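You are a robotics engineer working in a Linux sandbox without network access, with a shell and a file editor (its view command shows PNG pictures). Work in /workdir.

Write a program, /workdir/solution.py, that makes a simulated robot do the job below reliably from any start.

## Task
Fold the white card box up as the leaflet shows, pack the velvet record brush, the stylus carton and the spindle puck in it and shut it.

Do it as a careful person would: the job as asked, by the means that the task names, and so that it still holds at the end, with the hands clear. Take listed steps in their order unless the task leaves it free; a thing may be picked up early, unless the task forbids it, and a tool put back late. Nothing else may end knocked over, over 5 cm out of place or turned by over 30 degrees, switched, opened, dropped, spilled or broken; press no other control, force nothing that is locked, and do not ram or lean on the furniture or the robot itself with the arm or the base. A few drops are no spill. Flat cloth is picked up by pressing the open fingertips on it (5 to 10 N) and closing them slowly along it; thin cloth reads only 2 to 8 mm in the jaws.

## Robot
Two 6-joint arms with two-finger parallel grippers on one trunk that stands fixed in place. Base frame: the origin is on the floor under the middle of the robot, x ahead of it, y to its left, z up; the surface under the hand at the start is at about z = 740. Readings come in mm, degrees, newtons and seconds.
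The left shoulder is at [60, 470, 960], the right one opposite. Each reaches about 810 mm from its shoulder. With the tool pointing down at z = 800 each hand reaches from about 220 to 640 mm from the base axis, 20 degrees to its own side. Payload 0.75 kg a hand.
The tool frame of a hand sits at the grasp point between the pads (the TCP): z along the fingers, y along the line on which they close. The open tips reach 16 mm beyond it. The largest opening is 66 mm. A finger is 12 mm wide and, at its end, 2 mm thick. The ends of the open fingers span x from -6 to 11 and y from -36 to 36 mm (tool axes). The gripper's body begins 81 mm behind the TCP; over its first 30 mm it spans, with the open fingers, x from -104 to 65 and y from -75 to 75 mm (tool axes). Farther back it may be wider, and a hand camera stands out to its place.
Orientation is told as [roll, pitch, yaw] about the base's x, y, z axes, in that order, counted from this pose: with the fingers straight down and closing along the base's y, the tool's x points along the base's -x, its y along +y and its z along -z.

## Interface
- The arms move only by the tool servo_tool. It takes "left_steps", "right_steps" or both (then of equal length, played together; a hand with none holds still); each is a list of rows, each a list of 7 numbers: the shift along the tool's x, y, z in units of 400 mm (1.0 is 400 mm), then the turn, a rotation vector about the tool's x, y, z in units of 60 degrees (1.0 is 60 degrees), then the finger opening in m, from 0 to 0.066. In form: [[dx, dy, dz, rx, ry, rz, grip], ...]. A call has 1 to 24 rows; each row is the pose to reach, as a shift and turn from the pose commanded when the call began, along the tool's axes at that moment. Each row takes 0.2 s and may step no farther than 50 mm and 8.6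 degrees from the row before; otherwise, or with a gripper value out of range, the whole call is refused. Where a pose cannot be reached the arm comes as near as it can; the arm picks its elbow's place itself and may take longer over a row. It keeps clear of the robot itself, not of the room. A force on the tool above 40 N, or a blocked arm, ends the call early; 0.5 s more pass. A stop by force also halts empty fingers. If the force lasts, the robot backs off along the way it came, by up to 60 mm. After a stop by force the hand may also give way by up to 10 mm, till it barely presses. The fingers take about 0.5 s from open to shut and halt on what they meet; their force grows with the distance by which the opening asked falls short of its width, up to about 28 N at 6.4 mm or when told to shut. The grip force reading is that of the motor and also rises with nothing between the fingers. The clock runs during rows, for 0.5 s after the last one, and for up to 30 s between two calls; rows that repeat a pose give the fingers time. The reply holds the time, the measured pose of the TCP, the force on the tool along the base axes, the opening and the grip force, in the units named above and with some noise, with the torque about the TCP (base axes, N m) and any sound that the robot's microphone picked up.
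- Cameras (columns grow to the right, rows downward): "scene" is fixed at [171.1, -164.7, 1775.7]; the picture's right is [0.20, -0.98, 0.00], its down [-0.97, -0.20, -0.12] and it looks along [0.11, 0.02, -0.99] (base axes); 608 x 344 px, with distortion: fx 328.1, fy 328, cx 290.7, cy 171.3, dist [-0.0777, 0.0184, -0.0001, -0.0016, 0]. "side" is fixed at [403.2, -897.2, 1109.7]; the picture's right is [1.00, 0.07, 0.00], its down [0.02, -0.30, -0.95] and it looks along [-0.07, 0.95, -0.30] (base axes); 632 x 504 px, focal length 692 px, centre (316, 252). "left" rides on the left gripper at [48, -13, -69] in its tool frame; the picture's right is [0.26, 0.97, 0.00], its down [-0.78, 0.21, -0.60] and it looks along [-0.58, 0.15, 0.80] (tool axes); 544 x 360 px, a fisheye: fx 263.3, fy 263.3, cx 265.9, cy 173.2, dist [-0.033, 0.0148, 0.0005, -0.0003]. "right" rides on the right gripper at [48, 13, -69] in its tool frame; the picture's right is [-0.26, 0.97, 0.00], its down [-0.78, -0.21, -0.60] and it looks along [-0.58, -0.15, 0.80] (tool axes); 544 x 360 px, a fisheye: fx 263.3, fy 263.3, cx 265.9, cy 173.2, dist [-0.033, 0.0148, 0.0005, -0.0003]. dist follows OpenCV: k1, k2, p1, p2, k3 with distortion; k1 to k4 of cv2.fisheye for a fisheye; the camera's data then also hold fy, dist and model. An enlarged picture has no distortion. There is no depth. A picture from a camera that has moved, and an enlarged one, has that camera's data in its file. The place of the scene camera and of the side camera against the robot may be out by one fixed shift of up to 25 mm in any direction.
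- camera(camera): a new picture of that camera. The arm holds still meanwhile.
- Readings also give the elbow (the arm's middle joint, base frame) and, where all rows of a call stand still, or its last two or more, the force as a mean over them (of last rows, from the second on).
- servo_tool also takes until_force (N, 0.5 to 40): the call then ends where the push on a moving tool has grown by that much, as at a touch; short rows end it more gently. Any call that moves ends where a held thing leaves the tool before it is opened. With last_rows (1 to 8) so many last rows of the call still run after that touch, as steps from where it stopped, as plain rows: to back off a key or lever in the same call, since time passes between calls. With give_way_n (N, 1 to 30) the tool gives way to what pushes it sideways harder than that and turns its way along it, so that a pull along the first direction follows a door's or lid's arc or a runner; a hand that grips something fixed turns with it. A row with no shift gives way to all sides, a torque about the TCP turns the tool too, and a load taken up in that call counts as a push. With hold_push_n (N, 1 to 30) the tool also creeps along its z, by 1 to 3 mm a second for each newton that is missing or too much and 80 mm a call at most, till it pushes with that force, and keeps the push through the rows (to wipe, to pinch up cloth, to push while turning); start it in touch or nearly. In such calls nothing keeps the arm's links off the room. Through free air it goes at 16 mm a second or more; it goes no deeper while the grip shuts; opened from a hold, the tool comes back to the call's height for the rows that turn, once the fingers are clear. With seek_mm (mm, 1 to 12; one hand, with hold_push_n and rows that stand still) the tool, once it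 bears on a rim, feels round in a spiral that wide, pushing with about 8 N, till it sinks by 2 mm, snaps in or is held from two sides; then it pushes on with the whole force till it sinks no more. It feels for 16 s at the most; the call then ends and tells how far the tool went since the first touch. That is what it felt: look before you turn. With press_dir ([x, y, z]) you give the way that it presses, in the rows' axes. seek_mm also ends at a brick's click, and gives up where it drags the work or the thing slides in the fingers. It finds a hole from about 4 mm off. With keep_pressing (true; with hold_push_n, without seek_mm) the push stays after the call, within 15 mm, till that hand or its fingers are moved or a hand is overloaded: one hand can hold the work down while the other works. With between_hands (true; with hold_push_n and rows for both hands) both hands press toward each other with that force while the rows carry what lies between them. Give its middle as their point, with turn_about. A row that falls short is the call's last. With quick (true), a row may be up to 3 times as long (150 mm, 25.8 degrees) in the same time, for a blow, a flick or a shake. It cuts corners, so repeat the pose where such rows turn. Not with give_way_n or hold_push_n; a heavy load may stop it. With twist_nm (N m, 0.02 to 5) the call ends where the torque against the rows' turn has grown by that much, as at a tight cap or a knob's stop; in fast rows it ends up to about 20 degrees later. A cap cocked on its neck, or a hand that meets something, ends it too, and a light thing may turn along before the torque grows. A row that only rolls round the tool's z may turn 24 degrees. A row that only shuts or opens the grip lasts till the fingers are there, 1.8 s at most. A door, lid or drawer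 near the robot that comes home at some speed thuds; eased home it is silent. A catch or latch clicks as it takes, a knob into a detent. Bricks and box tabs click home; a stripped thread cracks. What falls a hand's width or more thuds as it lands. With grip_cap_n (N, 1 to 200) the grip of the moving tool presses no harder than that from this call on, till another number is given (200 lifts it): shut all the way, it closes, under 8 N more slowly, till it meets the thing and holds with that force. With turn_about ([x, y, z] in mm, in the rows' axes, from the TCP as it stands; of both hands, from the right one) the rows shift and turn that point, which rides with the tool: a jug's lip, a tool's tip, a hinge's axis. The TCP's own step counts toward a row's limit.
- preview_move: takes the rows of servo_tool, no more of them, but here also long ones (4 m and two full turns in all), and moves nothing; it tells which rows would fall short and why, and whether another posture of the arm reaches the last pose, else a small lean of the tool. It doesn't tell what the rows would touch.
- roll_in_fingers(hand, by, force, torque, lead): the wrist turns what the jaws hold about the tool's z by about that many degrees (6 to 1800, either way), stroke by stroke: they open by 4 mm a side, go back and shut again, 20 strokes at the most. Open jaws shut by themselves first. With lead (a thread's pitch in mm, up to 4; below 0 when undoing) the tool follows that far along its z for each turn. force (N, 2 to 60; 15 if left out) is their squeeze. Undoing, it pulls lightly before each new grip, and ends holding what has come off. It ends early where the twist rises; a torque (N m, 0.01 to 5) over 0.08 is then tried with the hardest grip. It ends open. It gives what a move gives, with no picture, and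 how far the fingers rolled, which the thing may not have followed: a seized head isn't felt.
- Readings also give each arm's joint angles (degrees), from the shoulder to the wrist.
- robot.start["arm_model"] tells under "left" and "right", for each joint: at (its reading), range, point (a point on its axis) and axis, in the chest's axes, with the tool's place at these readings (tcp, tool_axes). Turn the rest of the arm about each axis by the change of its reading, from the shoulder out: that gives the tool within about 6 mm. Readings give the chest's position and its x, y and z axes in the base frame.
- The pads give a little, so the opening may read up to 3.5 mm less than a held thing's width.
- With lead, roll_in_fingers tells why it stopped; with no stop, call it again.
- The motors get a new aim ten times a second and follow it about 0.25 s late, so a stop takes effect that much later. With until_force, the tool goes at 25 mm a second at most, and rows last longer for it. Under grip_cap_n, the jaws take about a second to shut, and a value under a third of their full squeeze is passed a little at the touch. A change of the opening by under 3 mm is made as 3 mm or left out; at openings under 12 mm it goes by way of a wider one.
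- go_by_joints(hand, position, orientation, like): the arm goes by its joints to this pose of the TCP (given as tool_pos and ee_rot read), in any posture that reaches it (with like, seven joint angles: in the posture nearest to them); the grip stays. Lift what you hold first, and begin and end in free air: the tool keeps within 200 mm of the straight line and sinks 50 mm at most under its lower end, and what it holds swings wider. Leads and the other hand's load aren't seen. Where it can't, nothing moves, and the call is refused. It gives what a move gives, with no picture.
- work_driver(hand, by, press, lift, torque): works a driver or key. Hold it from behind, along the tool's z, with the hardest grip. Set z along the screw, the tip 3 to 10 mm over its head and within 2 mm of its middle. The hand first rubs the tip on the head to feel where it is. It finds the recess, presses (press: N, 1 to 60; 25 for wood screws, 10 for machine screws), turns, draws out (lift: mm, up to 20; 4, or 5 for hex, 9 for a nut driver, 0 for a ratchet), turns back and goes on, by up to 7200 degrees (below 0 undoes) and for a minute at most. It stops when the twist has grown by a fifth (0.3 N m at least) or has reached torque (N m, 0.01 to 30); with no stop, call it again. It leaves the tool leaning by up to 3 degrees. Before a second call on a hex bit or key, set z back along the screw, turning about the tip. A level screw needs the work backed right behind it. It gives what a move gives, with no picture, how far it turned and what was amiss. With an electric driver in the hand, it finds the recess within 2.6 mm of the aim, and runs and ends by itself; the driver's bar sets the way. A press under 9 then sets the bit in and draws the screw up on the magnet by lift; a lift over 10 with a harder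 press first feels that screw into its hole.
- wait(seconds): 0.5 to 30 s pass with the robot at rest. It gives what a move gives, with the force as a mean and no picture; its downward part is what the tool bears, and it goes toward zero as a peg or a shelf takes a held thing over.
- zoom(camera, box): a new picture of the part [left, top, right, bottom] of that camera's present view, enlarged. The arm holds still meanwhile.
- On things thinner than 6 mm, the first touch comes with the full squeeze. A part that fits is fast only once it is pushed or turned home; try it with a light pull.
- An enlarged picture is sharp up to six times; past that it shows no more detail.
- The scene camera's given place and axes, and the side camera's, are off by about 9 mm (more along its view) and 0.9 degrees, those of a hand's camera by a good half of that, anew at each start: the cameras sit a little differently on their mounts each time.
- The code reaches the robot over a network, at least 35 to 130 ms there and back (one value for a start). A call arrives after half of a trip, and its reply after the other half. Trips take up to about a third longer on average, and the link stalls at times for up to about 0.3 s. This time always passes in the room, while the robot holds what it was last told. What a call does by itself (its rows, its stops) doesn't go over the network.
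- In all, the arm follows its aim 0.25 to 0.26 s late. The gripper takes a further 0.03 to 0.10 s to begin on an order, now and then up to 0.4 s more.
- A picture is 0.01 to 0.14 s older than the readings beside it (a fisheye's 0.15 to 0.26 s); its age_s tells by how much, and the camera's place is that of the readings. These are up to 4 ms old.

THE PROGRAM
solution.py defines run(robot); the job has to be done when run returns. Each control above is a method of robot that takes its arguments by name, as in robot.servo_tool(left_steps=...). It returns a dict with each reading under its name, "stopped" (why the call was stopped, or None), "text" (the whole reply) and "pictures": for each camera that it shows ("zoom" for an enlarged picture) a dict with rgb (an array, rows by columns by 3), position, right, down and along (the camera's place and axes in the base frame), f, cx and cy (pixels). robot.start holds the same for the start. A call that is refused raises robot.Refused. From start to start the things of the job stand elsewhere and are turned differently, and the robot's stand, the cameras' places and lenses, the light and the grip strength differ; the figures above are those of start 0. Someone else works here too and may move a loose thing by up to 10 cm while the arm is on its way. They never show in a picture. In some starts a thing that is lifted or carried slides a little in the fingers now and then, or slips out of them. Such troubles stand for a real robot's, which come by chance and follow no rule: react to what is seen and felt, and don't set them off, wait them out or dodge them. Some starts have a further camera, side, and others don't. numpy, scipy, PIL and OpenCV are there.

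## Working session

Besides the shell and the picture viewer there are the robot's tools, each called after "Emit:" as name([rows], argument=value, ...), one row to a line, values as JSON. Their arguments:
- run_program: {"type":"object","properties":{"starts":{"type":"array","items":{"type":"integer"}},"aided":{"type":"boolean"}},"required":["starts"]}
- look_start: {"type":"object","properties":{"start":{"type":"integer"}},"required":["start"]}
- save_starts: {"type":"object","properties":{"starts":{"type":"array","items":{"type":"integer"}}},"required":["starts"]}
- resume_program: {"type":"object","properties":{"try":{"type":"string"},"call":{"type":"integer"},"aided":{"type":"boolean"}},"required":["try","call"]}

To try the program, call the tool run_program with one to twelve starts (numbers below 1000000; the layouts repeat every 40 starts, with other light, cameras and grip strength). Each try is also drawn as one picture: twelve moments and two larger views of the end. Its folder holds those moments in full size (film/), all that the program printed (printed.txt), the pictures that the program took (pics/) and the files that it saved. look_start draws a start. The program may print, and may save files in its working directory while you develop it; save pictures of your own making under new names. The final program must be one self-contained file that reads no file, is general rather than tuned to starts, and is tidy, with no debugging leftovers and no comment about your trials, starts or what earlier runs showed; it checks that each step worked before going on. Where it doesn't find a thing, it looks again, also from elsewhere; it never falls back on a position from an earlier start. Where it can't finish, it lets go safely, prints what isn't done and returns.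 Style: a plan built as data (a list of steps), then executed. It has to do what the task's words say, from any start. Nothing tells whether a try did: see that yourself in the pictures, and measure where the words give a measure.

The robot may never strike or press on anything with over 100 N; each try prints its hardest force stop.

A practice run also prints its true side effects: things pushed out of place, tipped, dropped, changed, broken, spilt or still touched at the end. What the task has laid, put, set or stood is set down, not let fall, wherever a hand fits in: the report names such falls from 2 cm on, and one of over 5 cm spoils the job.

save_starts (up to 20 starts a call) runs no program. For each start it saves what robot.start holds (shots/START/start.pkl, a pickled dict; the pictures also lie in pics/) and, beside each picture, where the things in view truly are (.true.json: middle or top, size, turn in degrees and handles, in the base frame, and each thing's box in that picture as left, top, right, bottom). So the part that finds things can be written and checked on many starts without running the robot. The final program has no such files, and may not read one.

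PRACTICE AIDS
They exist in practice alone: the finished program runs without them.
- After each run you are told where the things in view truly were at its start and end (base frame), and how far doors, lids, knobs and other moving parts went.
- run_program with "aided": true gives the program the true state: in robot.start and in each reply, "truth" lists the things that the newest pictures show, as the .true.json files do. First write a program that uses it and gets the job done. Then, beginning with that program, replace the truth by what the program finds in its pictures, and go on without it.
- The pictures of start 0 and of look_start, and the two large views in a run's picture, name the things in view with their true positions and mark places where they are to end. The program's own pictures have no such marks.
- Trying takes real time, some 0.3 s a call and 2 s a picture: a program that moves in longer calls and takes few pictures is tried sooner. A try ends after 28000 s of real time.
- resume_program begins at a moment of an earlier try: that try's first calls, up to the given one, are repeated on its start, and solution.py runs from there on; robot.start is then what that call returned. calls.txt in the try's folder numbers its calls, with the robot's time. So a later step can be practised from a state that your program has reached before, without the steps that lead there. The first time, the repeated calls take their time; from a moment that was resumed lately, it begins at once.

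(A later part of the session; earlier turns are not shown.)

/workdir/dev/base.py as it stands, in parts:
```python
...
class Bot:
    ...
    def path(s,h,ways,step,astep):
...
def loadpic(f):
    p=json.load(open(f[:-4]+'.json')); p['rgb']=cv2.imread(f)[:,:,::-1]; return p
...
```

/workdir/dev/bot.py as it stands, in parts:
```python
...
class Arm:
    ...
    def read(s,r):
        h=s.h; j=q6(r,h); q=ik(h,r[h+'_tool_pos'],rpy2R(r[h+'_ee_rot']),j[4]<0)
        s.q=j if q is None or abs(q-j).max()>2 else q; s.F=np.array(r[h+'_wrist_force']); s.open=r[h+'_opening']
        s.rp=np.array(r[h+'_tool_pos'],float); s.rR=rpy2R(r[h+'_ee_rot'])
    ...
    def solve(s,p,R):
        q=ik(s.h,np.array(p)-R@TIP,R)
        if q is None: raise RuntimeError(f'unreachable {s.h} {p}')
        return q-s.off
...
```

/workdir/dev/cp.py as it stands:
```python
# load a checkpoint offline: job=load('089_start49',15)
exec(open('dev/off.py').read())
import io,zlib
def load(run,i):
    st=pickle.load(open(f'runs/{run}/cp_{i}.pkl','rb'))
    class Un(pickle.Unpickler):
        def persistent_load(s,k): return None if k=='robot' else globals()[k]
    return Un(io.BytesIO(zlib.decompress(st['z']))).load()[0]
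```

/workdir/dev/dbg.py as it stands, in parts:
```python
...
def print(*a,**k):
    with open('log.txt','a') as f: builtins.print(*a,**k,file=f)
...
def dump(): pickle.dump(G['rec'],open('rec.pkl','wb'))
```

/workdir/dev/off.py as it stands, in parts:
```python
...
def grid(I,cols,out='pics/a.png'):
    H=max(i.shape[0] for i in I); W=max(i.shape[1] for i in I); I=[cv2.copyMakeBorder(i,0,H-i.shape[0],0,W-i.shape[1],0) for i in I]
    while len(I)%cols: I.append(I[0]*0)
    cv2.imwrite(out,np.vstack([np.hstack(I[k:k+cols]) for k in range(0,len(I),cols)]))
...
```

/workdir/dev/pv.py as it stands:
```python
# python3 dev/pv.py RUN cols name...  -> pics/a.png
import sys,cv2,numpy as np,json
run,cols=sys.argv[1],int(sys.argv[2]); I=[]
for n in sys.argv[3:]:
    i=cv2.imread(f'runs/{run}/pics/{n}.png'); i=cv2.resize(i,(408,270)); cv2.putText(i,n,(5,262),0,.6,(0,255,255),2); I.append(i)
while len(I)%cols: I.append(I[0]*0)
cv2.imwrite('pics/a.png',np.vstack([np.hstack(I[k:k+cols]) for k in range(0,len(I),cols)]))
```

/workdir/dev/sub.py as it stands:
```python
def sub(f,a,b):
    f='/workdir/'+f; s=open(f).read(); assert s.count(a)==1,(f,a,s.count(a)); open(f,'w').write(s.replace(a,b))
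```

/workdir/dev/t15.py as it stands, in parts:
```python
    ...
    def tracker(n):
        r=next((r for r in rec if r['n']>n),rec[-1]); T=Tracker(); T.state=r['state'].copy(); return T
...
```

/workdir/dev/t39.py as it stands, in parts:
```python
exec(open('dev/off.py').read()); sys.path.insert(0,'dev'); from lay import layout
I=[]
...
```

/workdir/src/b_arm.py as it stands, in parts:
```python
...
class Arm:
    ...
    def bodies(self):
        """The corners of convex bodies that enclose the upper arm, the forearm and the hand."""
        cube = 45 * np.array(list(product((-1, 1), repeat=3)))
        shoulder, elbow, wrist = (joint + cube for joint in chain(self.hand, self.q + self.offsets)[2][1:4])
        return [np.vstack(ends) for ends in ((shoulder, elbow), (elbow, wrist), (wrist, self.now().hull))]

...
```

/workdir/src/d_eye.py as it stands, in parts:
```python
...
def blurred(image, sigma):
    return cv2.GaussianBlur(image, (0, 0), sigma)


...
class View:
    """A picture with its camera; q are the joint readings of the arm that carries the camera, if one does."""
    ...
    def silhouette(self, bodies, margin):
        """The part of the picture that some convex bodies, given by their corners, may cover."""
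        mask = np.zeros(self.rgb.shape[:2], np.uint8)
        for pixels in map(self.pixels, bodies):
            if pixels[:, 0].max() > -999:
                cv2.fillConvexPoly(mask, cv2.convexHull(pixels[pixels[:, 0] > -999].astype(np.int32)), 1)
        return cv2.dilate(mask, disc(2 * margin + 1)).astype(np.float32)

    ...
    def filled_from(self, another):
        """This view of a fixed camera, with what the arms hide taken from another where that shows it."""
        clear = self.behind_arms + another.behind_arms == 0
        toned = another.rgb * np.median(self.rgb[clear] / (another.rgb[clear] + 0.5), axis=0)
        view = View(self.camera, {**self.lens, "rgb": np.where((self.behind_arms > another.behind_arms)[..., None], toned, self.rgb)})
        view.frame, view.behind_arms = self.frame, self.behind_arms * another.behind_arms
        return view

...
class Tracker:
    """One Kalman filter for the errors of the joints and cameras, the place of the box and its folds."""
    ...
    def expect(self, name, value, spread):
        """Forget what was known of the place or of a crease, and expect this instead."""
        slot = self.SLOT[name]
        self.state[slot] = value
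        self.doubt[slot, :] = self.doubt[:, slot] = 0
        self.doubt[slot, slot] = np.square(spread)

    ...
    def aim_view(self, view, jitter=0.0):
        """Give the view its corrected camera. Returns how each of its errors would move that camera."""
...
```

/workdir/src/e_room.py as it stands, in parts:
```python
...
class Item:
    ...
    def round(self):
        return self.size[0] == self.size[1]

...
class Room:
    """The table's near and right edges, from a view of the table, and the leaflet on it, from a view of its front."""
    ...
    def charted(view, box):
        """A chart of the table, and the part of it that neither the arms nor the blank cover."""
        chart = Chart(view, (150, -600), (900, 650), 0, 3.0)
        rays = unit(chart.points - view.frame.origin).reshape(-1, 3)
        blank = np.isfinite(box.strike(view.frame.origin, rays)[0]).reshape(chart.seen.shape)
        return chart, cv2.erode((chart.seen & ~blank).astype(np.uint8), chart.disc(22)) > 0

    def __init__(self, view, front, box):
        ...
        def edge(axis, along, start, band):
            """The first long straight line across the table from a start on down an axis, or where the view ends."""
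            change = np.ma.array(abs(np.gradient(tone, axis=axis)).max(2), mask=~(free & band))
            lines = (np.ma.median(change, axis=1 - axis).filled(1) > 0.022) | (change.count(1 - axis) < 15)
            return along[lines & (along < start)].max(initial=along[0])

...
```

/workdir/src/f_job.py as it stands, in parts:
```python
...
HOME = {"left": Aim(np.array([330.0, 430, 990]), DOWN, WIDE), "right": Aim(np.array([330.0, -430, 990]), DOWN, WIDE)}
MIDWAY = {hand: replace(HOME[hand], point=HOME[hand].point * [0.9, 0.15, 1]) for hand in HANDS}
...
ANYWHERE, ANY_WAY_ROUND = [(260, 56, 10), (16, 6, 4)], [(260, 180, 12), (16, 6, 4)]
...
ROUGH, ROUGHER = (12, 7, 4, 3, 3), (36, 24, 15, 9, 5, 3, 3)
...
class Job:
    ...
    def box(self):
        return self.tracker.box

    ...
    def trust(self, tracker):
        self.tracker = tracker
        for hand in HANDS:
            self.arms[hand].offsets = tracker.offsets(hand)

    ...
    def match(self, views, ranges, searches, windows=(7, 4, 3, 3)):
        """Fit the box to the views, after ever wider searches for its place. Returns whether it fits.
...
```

View /workdir/pics/a.png

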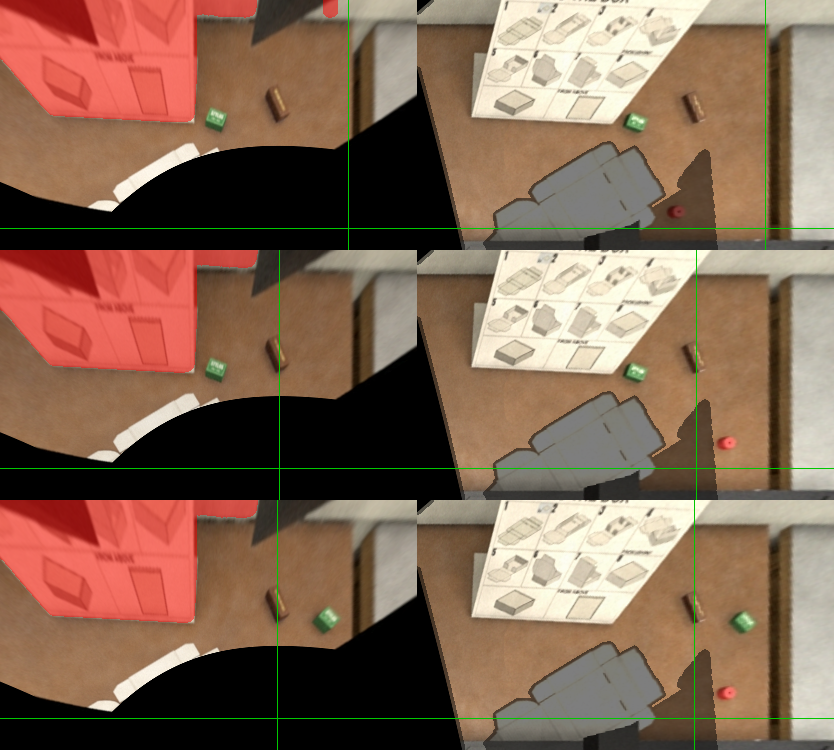

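```bash
cd /workdir && nproc; ls -d runs/*/ | wc -l; for r in runs/*_start*; do n=${r:5:3}; if [ $((10#$n)) -ge 90 ] && [ -f $r/cp_2.pkl ]; then echo -n "$(basename $r):$(ls $r/pics/*scene.png 2>/dev/null | wc -l) "; fi; done; echo; for r in runs/10[24]_start* runs/11[267]_start*; do echo -n "$(basename $r):$(ls $r/pics/*scene.png 2>/dev/null | wc -l) "; done; ls shots | tr '\n' ' '; df -h /workdir | tail -1
```

```text
2
254
093_start120:0 093_start121:0 093_start122:0 093_start123:0 093_start124:0 093_start125:0 093_start126:0 093_start127:0 093_start128:0 093_start129:0 094_start130:0 094_start131:0 094_start132:0 094_start133:0 094_start134:0 094_start135:0 094_start136:0 094_start137:0 094_start138:0 094_start139:0 097_start160:8 097_start162:8 097_start164:8 097_start166:8 097_start168:8 097_start169:8 097_start172:8 097_start173:8 097_start176:8 097_start178:8 103_start20:8 103_start25:8 103_start29:14 105_start30:8 105_start37:8 105_start39:7 105_start69:8 105_start70:19 105_start72:8 105_start77:8 105_start79:8 111_start150:14 111_start209:11 111_start229:11 111_start239:8 111_start270:11 111_start289:8 111_start329:8 111_start350:8 111_start449:8 111_start70:14 113_start526:7 113_start529:13 114_start529:7 115_start150:8 115_start350:11 115_start549:14 115_start550:8 115_start552:8 115_start559:8 115_start566:8 115_start569:8 118_start629:16 
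102_start20:7 102_start21:7 102_start22:7 102_start23:7 102_start24:7 102_start25:7 102_start26:7 102_start27:7 102_start28:7 102_start29:16 104_start30:7 104_start31:7 104_start32:7 104_start33:7 104_start34:7 104_start35:7 104_start36:7 104_start37:7 104_start38:7 104_start39:10 112_start520:7 112_start521:7 112_start522:7 112_start523:7 112_start524:7 112_start525:10 112_start526:25 112_start527:7 112_start528:7 112_start529:34 116_start610:7 116_start611:7 116_start612:7 116_start613:10 116_start614:7 116_start615:7 116_start616:13 116_start617:7 116_start618:7 116_start619:7 117_start620:7 117_start621:10 117_start622:10 117_start623:7 117_start624:10 117_start625:7 117_start626:7 117_start627:7 117_start628:7 117_start629:13 0 1 10 11 110 12 13 14 15 150 16 17 18 19 190 2 200 201 202 203 204 205 206 207 208 209 210 211 212 213 214 215 216 217 218 219 220 221 222 223 224 225 226 227 228 229 230 231 232 233 234 235 236 237 238 239 249 258 270 289 298 3 310 329 338 350 369 378 390 4 40 409 41 418 42 43 44 449 45 458 46 47 48 49 5 50 51 52 53 54 55 56 57 58 59 6 7 70 8 80 81 82 83 84 85 86 87 88 89 9 90 91 92 93 94 95 96 97 98 99 /dev/vda        252G   11G   71G  13% /
```

```bash
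cd /workdir && cat > dev/t63.py <<'EOF'
# cache charts of all stored overviews
exec(open('dev/cp.py').read())
import os
cv2.setNumThreads(1)
job=load('118_start629',3); job.calibrated=set(); out=[]
runs=[r for r in sorted(glob.glob('runs/*_start*')) if int(r[5:8])>=97][int(sys.argv[1])::2]
def view(f,arms):
    p=loadpic(f[:-4]); v=View('scene',p); job.tracker.aim_view(v); B=[]
    for h,a in arms.items():
        m=job.arms[h]; m.q=m.solve(a); B+=m.bodies()
    v.behind_arms=v.silhouette(B,6); return v
for r in runs:
    S=sorted(glob.glob(r+'/pics/*_scene.png'),key=lambda f:int(os.path.basename(f).split('_')[0]))[1:]
    job.trust(Tracker()); job.tracker.expect("place", (380, 110, 0), (300, 300, 90))
    for k in range(min(len(S)//3,5)):
        a,b,c=S[3*k:3*k+3]
        v=view(a,HOME).filled_from(view(b,{**HOME,'left':MIDWAY['left']})).filled_from(view(c,{**HOME,'right':MIDWAY['right']}))
        if not job.match([v],(),[[]] if k else [ANYWHERE],ROUGH): print(r,k,'no match'); break
        job.tracker.aim_view(v); ch,free=Room.charted(v,job.box)
        out.append(dict(run=r[5:],k=k,rgb=np.clip(ch.rgb,0,255).astype(np.uint8),free=free,place=job.box.place))
pickle.dump(out,open(f'/tmp/charts{sys.argv[1]}.pkl','wb')); print(len(out))
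EOF
export OMP_NUM_THREADS=1 OPENBLAS_NUM_THREADS=1; time (python3 dev/t63.py 0 & python3 dev/t63.py 1; wait)
```

```text
runs/111_start150 3 no match
runs/111_start229 2 no match
runs/114_start529 0 no match
runs/116_start613 2 no match
runs/117_start621 2 no match
104
117
real	7m23.931s
user	13m38.699s
sys	0m40.539s
```

```bash
cd /workdir && cat > dev/t64.py <<'EOF'
exec(open('dev/off.py').read())
D=sum((pickle.load(open(f'/tmp/charts{i}.pkl','rb')) for i in (0,1)),[])
x=np.arange(150,900,3.); y=np.arange(-600,650,3.)
def edges(d,mode):
    tone=blurred(np.log(d['rgb'].astype(np.float32)+10),1.0); free=d['free']; P=d['place']; info=[]
    def edge(axis,along,start,band):
        g=np.gradient(tone,axis=axis); m=free&band
        change=np.where(m,abs(g).max(2),np.nan); n=m.sum(1-axis)
        if mode=='old': share=((change>0.022).sum(1-axis))/np.maximum(n,1); lines=(share>.5)|(n<15)
        elif mode=='q':  share=((change>0.022).sum(1-axis))/np.maximum(n,1); lines=(share>.7)|(n<15)
        elif mode=='s':
            share=np.max([((s*g>0.018)&m[...,None]).sum(1-axis).max(1) for s in (1,-1)],0)/np.maximum(n,1); lines=(share>.66)|(n<15)
        e=along[lines&(along<start)].max(initial=along[0]); i=int(np.flatnonzero(along==e)[0])
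        info.append((int(e),int(n[i]),round(float(share[(along>e+12)&(along<start)].max(initial=0)),2),round(float(share[max(i-4,0):i+1].max()),2)))
        return e
    right=edge(1,y,min(P[1]-250,-150),(abs(x-480)<180)[:,None]); near=edge(0,x,min(P[0]-40,340),((y>right+20)&(y<400))[None,:])
    return info
from collections import defaultdict
L=defaultdict(list)
for d in D: L[int(d['run'].split('start')[1])%40].append(d)
for l in sorted(L):
    print(l,end=': ')
    for mode in ('old','q','s'):
        E=np.array([edges(d,mode) for d in L[l]])
        print(mode,'R',E[:,0,0].min().astype(int),E[:,0,0].max().astype(int),'f%.2f t%.2f'%(E[:,0,2].max(),E[:,0,3].min()),'N',E[:,1,0].min().astype(int),E[:,1,0].max().astype(int),'f%.2f t%.2f'%(E[:,1,2].max(),E[:,1,3].min()),end=' | ')
    print()
EOF
python3 dev/t64.py
```

```text
0: old R -546 -546 f0.42 t1.00 N 186 207 f0.36 t0.88 | q R -546 -546 f0.42 t1.00 N 186 195 f0.44 t1.00 | s R -546 -546 f0.43 t1.00 N 186 198 f0.43 t1.00 | 
1: old R -339 -336 f0.17 t1.00 N 240 240 f0.04 t1.00 | q R -339 -339 f0.17 t1.00 N 240 240 f0.04 t1.00 | s R -339 -336 f0.18 t1.00 N 240 240 f0.06 t1.00 | 
2: old R -447 -435 f0.21 t1.00 N 189 222 f0.22 t0.97 | q R -447 -435 f0.21 t1.00 N 186 219 f0.26 t1.00 | s R -447 -435 f0.23 t1.00 N 192 222 f0.33 t0.96 | 
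3: old R -444 -444 f0.31 t1.00 N 234 234 f0.15 t1.00 | q R -444 -444 f0.31 t1.00 N 231 234 f0.15 t1.00 | s R -444 -444 f0.27 t1.00 N 234 234 f0.16 t1.00 | 
4: old R -513 -504 f0.31 t1.00 N 204 219 f0.21 t0.90 | q R -513 -504 f0.31 t1.00 N 198 216 f0.21 t0.90 | s R -513 -504 f0.29 t1.00 N 204 219 f0.20 t0.97 | 
5: old R -450 -450 f0.34 t1.00 N 240 240 f0.06 t1.00 | q R -453 -450 f0.34 t1.00 N 240 240 f0.06 t1.00 | s R -450 -450 f0.32 t1.00 N 240 240 f0.10 t1.00 | 
6: old R -369 -357 f0.35 t1.00 N 180 192 f0.38 t0.86 | q R -369 -357 f0.35 t1.00 N 177 189 f0.38 t0.86 | s R -369 -357 f0.37 t1.00 N 180 195 f0.38 t0.87 | 
7: old R -453 -453 f0.36 t1.00 N 198 198 f0.18 t0.99 | q R -456 -453 f0.36 t1.00 N 192 195 f0.47 t1.00 | s R -456 -453 f0.29 t1.00 N 198 198 f0.34 t0.93 | 
8: old R -456 -444 f0.28 t1.00 N 192 204 f0.11 t1.00 | q R -456 -447 f0.28 t1.00 N 189 195 f0.18 t1.00 | s R -456 -447 f0.28 t1.00 N 189 204 f0.19 t1.00 | 
9: old R -552 -351 f0.48 t0.00 N 201 228 f0.46 t0.54 | q R -552 -414 f0.56 t0.00 N 186 225 f0.60 t0.74 | s R -552 -414 f0.53 t0.00 N 195 225 f0.64 t0.69 | 
10: old R -504 -504 f0.39 t1.00 N 225 225 f0.26 t0.66 | q R -504 -504 f0.39 t1.00 N 210 213 f0.52 t0.99 | s R -504 -504 f0.35 t1.00 N 219 222 f0.44 t0.83 | 
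11: old R -402 -402 f0.17 t1.00 N 294 294 f0.17 t1.00 | q R -402 -402 f0.17 t1.00 N 294 294 f0.17 t1.00 | s R -402 -402 f0.18 t1.00 N 294 294 f0.17 t1.00 | 
12: old R -366 -348 f0.12 t1.00 N 198 204 f0.15 t0.90 | q R -366 -351 f0.12 t1.00 N 195 204 f0.17 t0.94 | s R -366 -348 f0.12 t1.00 N 201 204 f0.20 t0.94 | 
13: old R -411 -405 f0.30 t1.00 N 204 210 f0.34 t1.00 | q R -411 -405 f0.30 t1.00 N 204 207 f0.34 t1.00 | s R -411 -405 f0.29 t1.00 N 207 210 f0.44 t1.00 | 
14: old R -456 -456 f0.30 t1.00 N 288 288 f0.09 t1.00 | q R -456 -456 f0.30 t1.00 N 288 288 f0.09 t1.00 | s R -456 -456 f0.28 t1.00 N 288 288 f0.09 t1.00 | 
15: old R -396 -396 f0.13 t1.00 N 267 267 f0.03 t0.70 | q R -399 -399 f0.13 t1.00 N 258 258 f0.27 t0.70 | s R -396 -396 f0.10 t1.00 N 264 264 f0.06 t0.71 | 
16: old R -366 -354 f0.26 t1.00 N 186 207 f0.33 t1.00 | q R -369 -357 f0.26 t1.00 N 183 204 f0.33 t1.00 | s R -366 -357 f0.24 t1.00 N 186 204 f0.34 t1.00 | 
17: old R -462 -462 f0.32 t1.00 N 228 231 f0.30 t0.85 | q R -465 -465 f0.32 t1.00 N 222 225 f0.29 t0.85 | s R -465 -465 f0.28 t1.00 N 222 225 f0.30 t0.84 | 
18: old R -441 -378 f0.18 t0.00 N 201 207 f0.20 t0.97 | q R -441 -378 f0.18 t0.00 N 198 207 f0.20 t0.99 | s R -441 -378 f0.15 t0.00 N 201 210 f0.27 t0.97 | 
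19: old R -480 -480 f0.46 t1.00 N 201 201 f0.08 t1.00 | q R -480 -480 f0.46 t1.00 N 201 201 f0.08 t1.00 | s R -480 -480 f0.36 t1.00 N 201 201 f0.21 t1.00 | 
20: old R -465 -438 f0.45 t1.00 N 228 231 f0.15 t1.00 | q R -465 -438 f0.45 t1.00 N 228 231 f0.15 t1.00 | s R -465 -438 f0.33 t1.00 N 228 231 f0.12 t1.00 | 
21: old R -522 -510 f0.45 t1.00 N 174 210 f0.22 t0.78 | q R -522 -513 f0.45 t1.00 N 165 210 f0.35 t1.00 | s R -522 -513 f0.36 t1.00 N 168 210 f0.45 t0.96 | 
22: old R -363 -354 f0.26 t1.00 N 237 255 f0.11 t1.00 | q R -363 -354 f0.26 t1.00 N 237 255 f0.11 t1.00 | s R -360 -354 f0.23 t1.00 N 237 255 f0.17 t1.00 | 
23: old R -513 -501 f0.29 t1.00 N 240 258 f0.09 t0.84 | q R -513 -504 f0.29 t1.00 N 237 258 f0.22 t0.84 | s R -513 -504 f0.22 t1.00 N 237 258 f0.26 t0.69 | 
24: old R -420 -399 f0.29 t1.00 N 282 306 f0.04 t0.93 | q R -423 -402 f0.29 t1.00 N 279 303 f0.04 t0.93 | s R -423 -402 f0.27 t1.00 N 279 306 f0.08 t0.94 | 
25: old R -396 -381 f0.08 t1.00 N 189 207 f0.21 t0.72 | q R -396 -381 f0.08 t1.00 N 177 207 f0.49 t0.92 | s R -396 -381 f0.11 t1.00 N 180 207 f0.49 t0.82 | 
26: old R -405 -405 f0.43 t1.00 N 207 249 f0.19 t1.00 | q R -405 -405 f0.43 t1.00 N 207 246 f0.19 t1.00 | s R -405 -405 f0.32 t1.00 N 207 249 f0.19 t1.00 | 
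27: old R -453 -447 f0.44 t1.00 N 201 210 f0.28 t0.71 | q R -453 -447 f0.44 t1.00 N 195 210 f0.46 t1.00 | s R -453 -447 f0.41 t1.00 N 198 210 f0.53 t0.85 | 
28: old R -405 -384 f0.07 t1.00 N 195 201 f0.13 t0.91 | q R -408 -384 f0.07 t1.00 N 192 195 f0.25 t0.99 | s R -405 -384 f0.10 t1.00 N 195 201 f0.21 t0.95 | 
29: old R -411 -381 f0.46 t1.00 N 165 252 f0.31 t0.58 | q R -411 -381 f0.46 t1.00 N 165 246 f0.69 t0.72 | s R -411 -381 f0.46 t1.00 N 165 252 f0.54 t0.68 | 
30: old R -375 -345 f0.28 t0.67 N 186 219 f0.28 t0.88 | q R -600 -348 f0.68 t0.04 N 180 219 f0.41 t0.95 | s R -600 -348 f0.63 t0.08 N 186 222 f0.42 t0.91 | 
31: old R -432 -429 f0.24 t1.00 N 213 216 f0.14 t1.00 | q R -432 -432 f0.24 t1.00 N 210 213 f0.14 t1.00 | s R -432 -429 f0.21 t1.00 N 213 216 f0.31 t1.00 | 
32: old R -510 -492 f0.31 t1.00 N 207 228 f0.14 t0.87 | q R -510 -492 f0.31 t1.00 N 204 225 f0.15 t0.88 | s R -510 -492 f0.34 t1.00 N 207 228 f0.29 t0.97 | 
33: old R -420 -417 f0.15 t1.00 N 267 267 f0.26 t0.82 | q R -420 -420 f0.15 t1.00 N 267 267 f0.25 t0.81 | s R -420 -417 f0.13 t1.00 N 267 267 f0.29 t0.85 | 
34: old R -393 -393 f0.37 t0.00 N 207 210 f0.16 t0.68 | q R -393 -393 f0.37 t0.00 N 195 198 f0.55 t1.00 | s R -393 -393 f0.20 t0.60 N 204 207 f0.43 t0.91 | 
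35: old R -456 -456 f0.20 t1.00 N 210 210 f0.21 t0.72 | q R -456 -456 f0.20 t1.00 N 198 198 f0.47 t1.00 | s R -456 -456 f0.16 t1.00 N 201 201 f0.44 t0.92 | 
36: old R -339 -339 f0.14 t1.00 N 219 219 f0.18 t0.98 | q R -339 -339 f0.14 t1.00 N 213 213 f0.25 t0.98 | s R -339 -339 f0.15 t1.00 N 216 216 f0.24 t1.00 | 
37: old R -399 -387 f0.40 t1.00 N 249 255 f0.19 t1.00 | q R -399 -387 f0.40 t1.00 N 246 255 f0.19 t1.00 | s R -399 -387 f0.35 t1.00 N 246 255 f0.17 t1.00 | 
38: old R -420 -420 f0.44 t1.00 N 246 246 f0.18 t1.00 | q R -423 -420 f0.44 t1.00 N 243 243 f0.18 t1.00 | s R -423 -420 f0.36 t1.00 N 243 243 f0.18 t1.00 | 
39: old R -411 -378 f0.26 t1.00 N 219 240 f0.12 t1.00 | q R -411 -381 f0.26 t1.00 N 219 240 f0.12 t1.00 | s R -411 -381 f0.26 t1.00 N 219 240 f0.13 t1.00 | 
```

```bash
cd /workdir && cat > dev/t64.py <<'EOF'
exec(open('dev/off.py').read())
D=sum((pickle.load(open(f'/tmp/charts{i}.pkl','rb')) for i in (0,1)),[])
x=np.arange(150,900,3.); y=np.arange(-600,650,3.)
def edges(d,mode):
    tone=blurred(np.log(d['rgb'].astype(np.float32)+10),1.0); free=d['free']; P=d['place']; info=[]
    def edge(axis,along,start,band):
        g=np.gradient(tone,axis=axis); m=free&band; n=m.sum(1-axis)
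        steep=((abs(g).max(2)>0.022)&free).astype(np.uint8)
        if mode=='o':
            k=lambda a,b: np.ones((a,b) if axis else (b,a),np.uint8)
            steep&=cv2.morphologyEx(cv2.dilate(steep,k(1,3)),cv2.MORPH_OPEN,k(41,1))
        share=(steep&m).sum(1-axis)/np.maximum(n,1); lines=(share>.5)|(n<15)
        e=along[lines&(along<start)].max(initial=along[0]); i=int(np.flatnonzero(along==e)[0]); inner=(along>e+12)&(along<start)
        info.append((int(e),int(n[i]),round(float(share[inner].max(initial=0)),2),round(float(share[max(i-4,0):i+1].max()),2),n[inner].min(initial=999)))
        return e
    right=edge(1,y,min(P[1]-250,-150),(abs(x-480)<180)[:,None]); near=edge(0,x,min(P[0]-40,340),((y>right+20)&(y<400))[None,:])
    return info
from collections import defaultdict
L=defaultdict(list)
for d in D: L[int(d['run'].split('start')[1])%40].append(d)
I=[]
for l in sorted(L):
    A,E=(np.array([edges(d,mode) for d in L[l]]) for mode in ('old','o'))
    print(l,'R',E[:,0,0].min().astype(int),E[:,0,0].max().astype(int),'f%.2f t%.2f n%d/%d'%(E[:,0,2].max(),E[:,0,3].min(),E[:,0,4].min(),E[:,0,1].min()),'N',E[:,1,0].min().astype(int),E[:,1,0].max().astype(int),'f%.2f t%.2f n%d/%d'%(E[:,1,2].max(),E[:,1,3].min(),E[:,1,4].min(),E[:,1,1].min()),end=' ')
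    for d,a,e in zip(L[l],A,E):
        if abs(a[:,0]-e[:,0]).max()>9 or (e[0,3]<.8 and d['k']==1):
            print(d['run'],d['k'],a[:,0],e[:,0],end='; ')
            im=d['rgb'][...,::-1].copy(); im[~d['free']]//=2
            for q,c in ((a,(0,0,255)),(e,(0,200,0))): im[int((q[1,0]-150)/3),::3]=c; im[::3,int((q[0,0]+600)/3)]=c
            im=np.ascontiguousarray(im[::-1,::-1]); cv2.putText(im,d['run']+' %d'%d['k'],(3,14),0,.5,(255,0,0)); I.append(im)
    print()
grid(I[:12],3)
EOF
python3 dev/t64.py
```

```text
0 R -546 -546 f0.00 t1.00 n75/73 N 186 195 f0.00 t1.00 n125/147 097_start160 1 [-546.  207.] [-546.  195.]; 
1 R -339 -336 f0.00 t1.00 n119/119 N 240 240 f0.00 t1.00 n165/222 
2 R -447 -435 f0.00 t1.00 n119/119 N 186 219 f0.00 t1.00 n185/272 
3 R -444 -444 f0.00 t1.00 n119/119 N 234 234 f0.00 t1.00 n120/205 
4 R -513 -504 f0.00 t1.00 n119/119 N 198 216 f0.00 t0.84 n150/227 
5 R -450 -450 f0.00 t1.00 n119/119 N 240 240 f0.00 t1.00 n152/259 
6 R -369 -357 f0.00 t1.00 n119/119 N 180 189 f0.27 t0.84 n96/177 
7 R -453 -453 f0.00 t1.00 n119/119 N 195 195 f0.00 t1.00 n109/140 
8 R -456 -444 f0.00 t1.00 n102/101 N 189 195 f0.00 t1.00 n98/182 
9 R -552 -414 f0.00 t0.00 n20/13 N 183 213 f0.11 t0.63 n33/72 110_start209 0 [-378.  210.] [-414.  207.]; 111_start329 1 [-447.  204.] [-447.  195.]; 111_start449 0 [-489.  222.] [-489.  207.]; 111_start449 1 [-489.  222.] [-489.  207.]; 115_start569 0 [-510.  204.] [-510.  189.]; 097_start169 0 [-552.  210.] [-552.  192.]; 111_start209 0 [-351.  213.] [-414.  207.]; 111_start209 1 [-354.  210.] [-414.  207.]; 111_start209 2 [-378.  213.] [-414.  210.]; 111_start289 1 [-423.  219.] [-423.  210.]; 112_start529 0 [-510.  228.] [-510.  183.]; 112_start529 1 [-507.  225.] [-507.  186.]; 112_start529 2 [-507.  225.] [-507.  186.]; 112_start529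 3 [-507.  225.] [-507.  186.]; 112_start529 4 [-507.  219.] [-507.  186.]; 113_start529 0 [-510.  228.] [-510.  183.]; 113_start529 1 [-507.  225.] [-507.  186.]; 113_start529 2 [-507.  225.] [-507.  186.]; 113_start529 3 [-507.  225.] [-507.  186.]; 
10 R -504 -504 f0.00 t1.00 n119/119 N 207 207 f0.13 t0.99 n150/175 116_start610 0 [-504.  225.] [-504.  207.]; 116_start610 1 [-504.  225.] [-504.  207.]; 
11 R -402 -402 f0.00 t1.00 n119/119 N 294 294 f0.00 t1.00 n136/173 
12 R -366 -348 f0.00 t1.00 n108/105 N 192 201 f0.00 t0.95 n95/136 
13 R -411 -405 f0.00 t1.00 n119/119 N 204 210 f0.00 t1.00 n128/139 
14 R -456 -456 f0.00 t1.00 n119/119 N 288 288 f0.00 t1.00 n232/279 
15 R -396 -396 f0.00 t1.00 n119/119 N 267 267 f0.00 t0.66 n129/181 
16 R -366 -354 f0.00 t1.00 n119/119 N 183 207 f0.00 t1.00 n114/154 
17 R -462 -462 f0.00 t1.00 n119/119 N 225 225 f0.00 t0.85 n114/230 
18 R -441 -378 f0.00 t0.00 n21/14 N 198 207 f0.00 t0.99 n105/135 097_start178 1 [-378.  201.] [-378.  198.]; 
19 R -480 -480 f0.00 t1.00 n119/96 N 201 201 f0.00 t0.94 n107/154 
20 R -465 -438 f0.00 t1.00 n109/85 N 228 231 f0.00 t1.00 n144/249 
21 R -522 -510 f0.36 t1.00 n119/119 N 165 210 f0.00 t0.94 n121/181 
22 R -363 -354 f0.00 t1.00 n119/119 N 237 255 f0.00 t1.00 n90/245 
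23 R -513 -501 f0.00 t1.00 n107/93 N 240 258 f0.03 t0.83 n125/294 
24 R -420 -402 f0.00 t1.00 n119/119 N 282 306 f0.00 t0.93 n165/241 
25 R -396 -381 f0.00 t1.00 n119/119 N 177 204 f0.00 t0.93 n125/211 102_start25 0 [-396.  189.] [-396.  177.]; 102_start25 1 [-396.  189.] [-396.  177.]; 103_start25 1 [-396.  192.] [-396.  177.]; 
26 R -405 -405 f0.00 t1.00 n119/119 N 207 249 f0.00 t1.00 n109/164 
27 R -453 -447 f0.00 t1.00 n119/119 N 195 210 f0.19 t1.00 n125/276 117_start627 1 [-453.  207.] [-453.  195.]; 
28 R -405 -384 f0.00 t1.00 n119/119 N 192 195 f0.00 t0.96 n131/255 
29 R -411 -381 f0.29 t1.00 n78/119 N 165 243 f0.00 t0.67 n58/57 117_start629 0 [-411.  246.] [-411.  228.]; 117_start629 1 [-408.  252.] [-408.  228.]; 117_start629 2 [-408.  249.] [-408.  228.]; 117_start629 3 [-408.  249.] [-408.  225.]; 118_start629 0 [-411.  246.] [-411.  228.]; 118_start629 1 [-408.  252.] [-408.  228.]; 118_start629 4 [-408.  249.] [-408.  228.]; 
30 R -375 -345 f0.00 t0.58 n64/63 N 180 219 f0.00 t0.95 n104/107 111_start150 1 [-348.  201.] [-348.  198.]; 105_start70 1 [-348.  207.] [-348.  204.]; 111_start70 1 [-348.  207.] [-348.  204.]; 115_start150 1 [-348.  201.] [-348.  198.]; 
31 R -432 -429 f0.00 t1.00 n119/119 N 210 210 f0.00 t1.00 n107/110 
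32 R -510 -492 f0.00 t1.00 n100/92 N 204 228 f0.00 t0.54 n139/150 
33 R -420 -417 f0.00 t1.00 n119/119 N 267 267 f0.00 t0.82 n129/222 
34 R -393 -393 f0.00 t0.00 n26/14 N 192 192 f0.00 t1.00 n108/114 104_start34 0 [-393.  210.] [-393.  192.]; 104_start34 1 [-393.  207.] [-393.  192.]; 
35 R -456 -456 f0.00 t1.00 n119/119 N 192 195 f0.23 t0.99 n130/188 104_start35 0 [-456.  210.] [-456.  192.]; 104_start35 1 [-456.  210.] [-456.  195.]; 
36 R -339 -339 f0.00 t1.00 n107/101 N 213 216 f0.00 t0.98 n165/203 
37 R -399 -387 f0.00 t1.00 n119/119 N 249 255 f0.00 t1.00 n146/256 
38 R -420 -420 f0.00 t1.00 n119/119 N 246 246 f0.00 t1.00 n118/227 
39 R -411 -378 f0.00 t1.00 n119/119 N 219 240 f0.00 t1.00 n149/222 
```

View /workdir/pics/a.png

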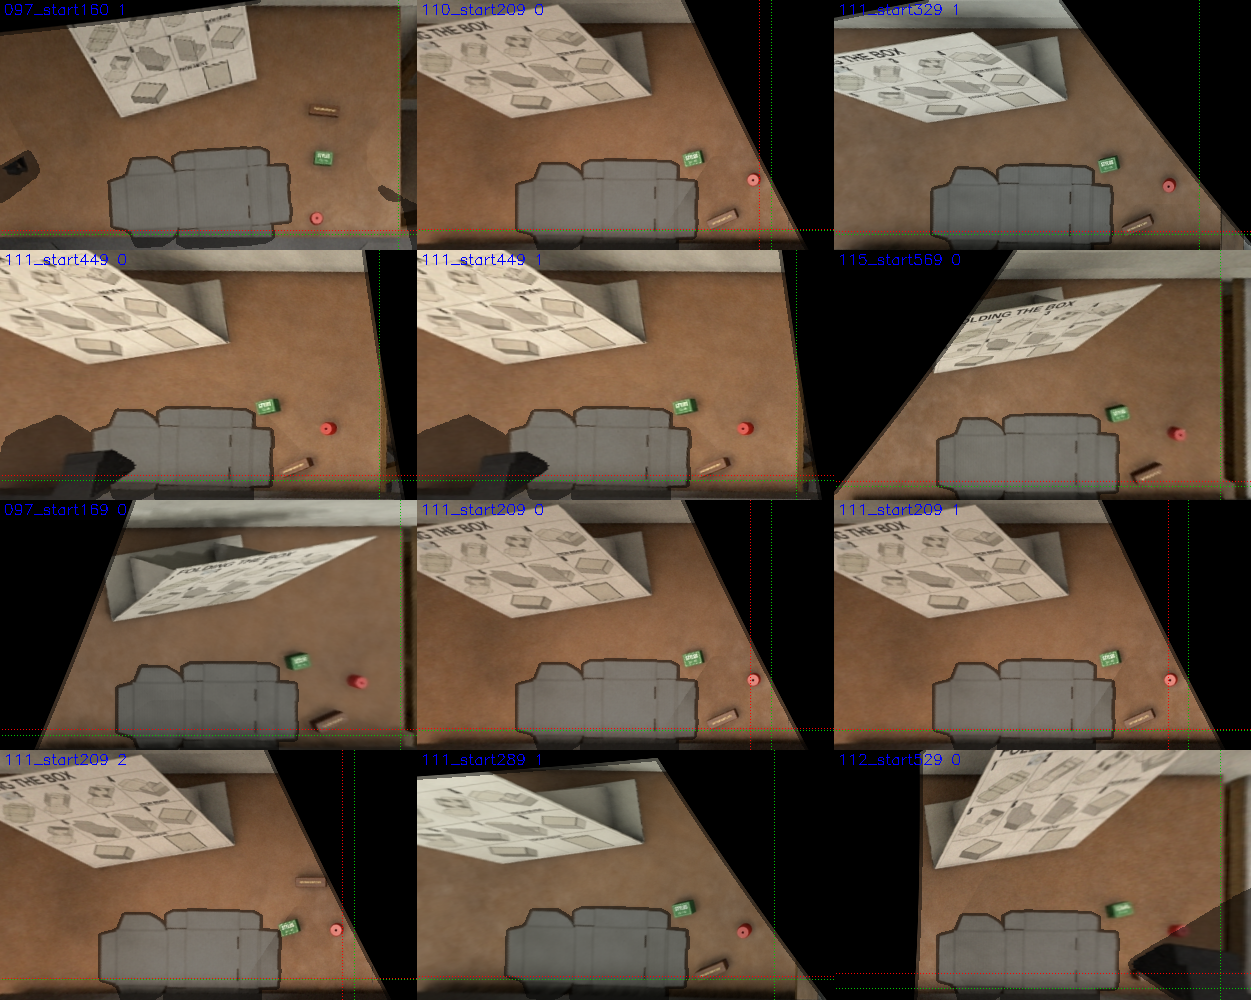

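```bash
cd /workdir && python3 - <<'EOF'
exec(open('dev/sub.py').read())
sub('src/e_room.py','''            """The first long straight line across the table from a start on down an axis, or where the view ends."""
            change = np.ma.array(abs(np.gradient(tone, axis=axis)).max(2), mask=~(free & band))
            lines = (np.ma.median(change, axis=1 - axis).filled(1) > 0.022) | (change.count(1 - axis) < 15)
''','''            """The first straight line, longer than any item, from a start on down an axis, or where the view ends."""
            steep = (abs(np.gradient(tone, axis=axis)).max(2) > 0.022) & free
            thick = cv2.dilate(steep.astype(np.uint8), np.rot90(np.ones((3, 1)), axis))
            long = cv2.morphologyEx(thick, cv2.MORPH_OPEN, np.rot90(np.ones((1, 41)), axis)) > 0
            seen = (free & band).sum(1 - axis)
            lines = ((steep & long & band).sum(1 - axis) > 0.45 * seen) | (seen < 15)
''')
EOF
python3 dev/t62.py; for s in 116_start612 116_start613 116_start618 117_start621 117_start622 117_start624 117_start628; do echo $s; cat runs/$s/printed.txt | cut -c1-120; done; for s in runs/112_start*; do echo $s; cat $s/printed.txt | cut -c1-120 | head -4; done; ls runs/117_start622/pics/*.png | sed 's/.*\///' | head -50 | tr '\n' ' '; echo;  ls runs/117_start624/pics/*.png | sed 's/.*\///' | head -55 | tr '\n' ' '; echo; ls runs/116_start612/pics/*.png | sed 's/.*\///' | tail -45 | tr '\n' ' '
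```

```text
189.0 -396.0
186.0 -396.0
186.0 -396.0
116_start612
While trying to pack the spindle puck: the fingers have missed the spindle puck
The box is folded, packed and shut.
116_start613
While trying to pack the spindle puck: the fingers have missed the spindle puck
The box is folded, packed and shut.
116_start618
While trying to pack the stylus carton: the fingers have missed the stylus carton
The box is folded, packed and shut.
117_start621
While trying to pack the velvet record brush: stopped in row 11 (right hand): the held thing left the tool; the commande
While trying to pack the spindle puck: the fingers have missed the spindle puck
The box is folded, packed and shut.
117_start622
While trying to make room for folding: the fingers have missed the spindle puck
The box is folded, packed and shut.
117_start624
While trying to make room for folding: the fingers have missed the spindle puck
The box is folded, packed and shut.
117_start628
While trying to turn the right front ear in: the fingers have missed the stylus carton
The box is folded, packed and shut.
runs/112_start520
The box is folded, packed and shut.
runs/112_start521
The box is folded, packed and shut.
runs/112_start522
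While trying to turn the right front ear in: the fingers have missed the stylus carton
The box is folded, packed and shut.
runs/112_start523
The box is folded, packed and shut.
runs/112_start524
While trying to calibrate the left hand: the left hand does not reach [330. 430. 990.]
The box is folded, packed and shut.
runs/112_start525
While trying to make room for folding: the fingers have missed the spindle puck
The box is folded, packed and shut.
runs/112_start526
While trying to calibrate the right hand: the right hand does not reach [ 330. -430.  990.]
While trying to make room for folding: the fingers have missed the stylus carton
While trying to make room for folding: the spindle puck is out of reach
While trying to make room for folding: the spindle puck is out of reach
runs/112_start527
The box is folded, packed and shut.
runs/112_start528
The box is folded, packed and shut.
runs/112_start529
While trying to make room for folding: the fingers have missed the velvet record brush
While trying to make room for folding: stopped in row 10 (right hand): the held thing left the tool; the commanded pose 
While trying to make room for folding: the velvet record brush is not seen
While trying to make room for folding: the velvet record brush is out of reach
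000_left.png 000_right.png 000_scene.png 000_side.png 009_scene.png 013_scene.png 020_scene.png 027_left.png 031_left.png 035_left.png 039_left.png 045_left.png 049_left.png 055_right.png 059_right.png 065_right.png 069_right.png 075_right.png 080_right.png 084_scene.png 087_scene.png 093_scene.png 099_right.png 101_right.png 103_right.png 106_right.png 117_right.png 119_right.png 130_right.png 134_right.png 144_left.png 145_right.png 150_scene.png 153_scene.png 158_scene.png 162_right.png 164_right.png 167_right.png 169_right.png 180_right.png 184_left.png 185_right.png 194_left.png 195_right.png 206_left.png 207_right.png 218_left.png 219_right.png 230_left.png 231_right.png 
000_left.png 000_right.png 000_scene.png 000_side.png 008_scene.png 012_scene.png 019_scene.png 025_left.png 029_left.png 035_left.png 039_left.png 045_left.png 049_left.png 055_right.png 059_right.png 063_right.png 067_right.png 072_right.png 076_right.png 080_scene.png 083_scene.png 089_scene.png 095_right.png 097_right.png 099_right.png 102_right.png 110_left.png 111_right.png 116_scene.png 119_scene.png 125_scene.png 131_right.png 133_right.png 135_right.png 137_right.png 148_right.png 152_right.png 163_right.png 167_left.png 168_right.png 179_left.png 180_right.png 183_left.png 184_right.png 194_left.png 195_right.png 200_left.png 201_right.png 209_left.png 210_right.png 220_left.png 221_right.png 231_left.png 232_right.png 243_left.png 
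593_right.png 596_left.png 597_right.png 605_left.png 606_right.png 617_left.png 618_right.png 627_left.png 628_right.png 631_right.png 632_left.png 636_left.png 645_left.png 657_left.png 658_right.png 661_left.png 662_right.png 664_right.png 670_left.png 677_right.png 680_left.png 681_right.png 684_right.png 689_left.png 695_right.png 698_left.png 699_right.png 701_right.png 708_left.png 709_right.png 710_left.png 711_right.png 713_right.png 715_right.png 721_left.png 727_right.png 730_left.png 731_right.png 733_right.png 734_left.png 737_left.png 745_right.png 747_right.png 765_left.png 766_right.png 
```

```bash
cd /workdir && python3 dev/pv.py 117_start622 4 103_right 134_right 145_right 167_right && cp pics/a.png /tmp/1.png && python3 dev/pv.py 117_start624 4 080_scene 102_right 111_right 116_scene && cp pics/a.png /tmp/2.png && python3 dev/pv.py 116_start612 4 699_right 701_right 709_right 713_right && python3 -c "
import cv2,numpy as np
cv2.imwrite('pics/a.png',cv2.resize(np.vstack([cv2.imread(f) for f in ('/tmp/1.png','/tmp/2.png','pics/a.png')]),None,fx=.85,fy=.85))"
```

```text
(no output)
```

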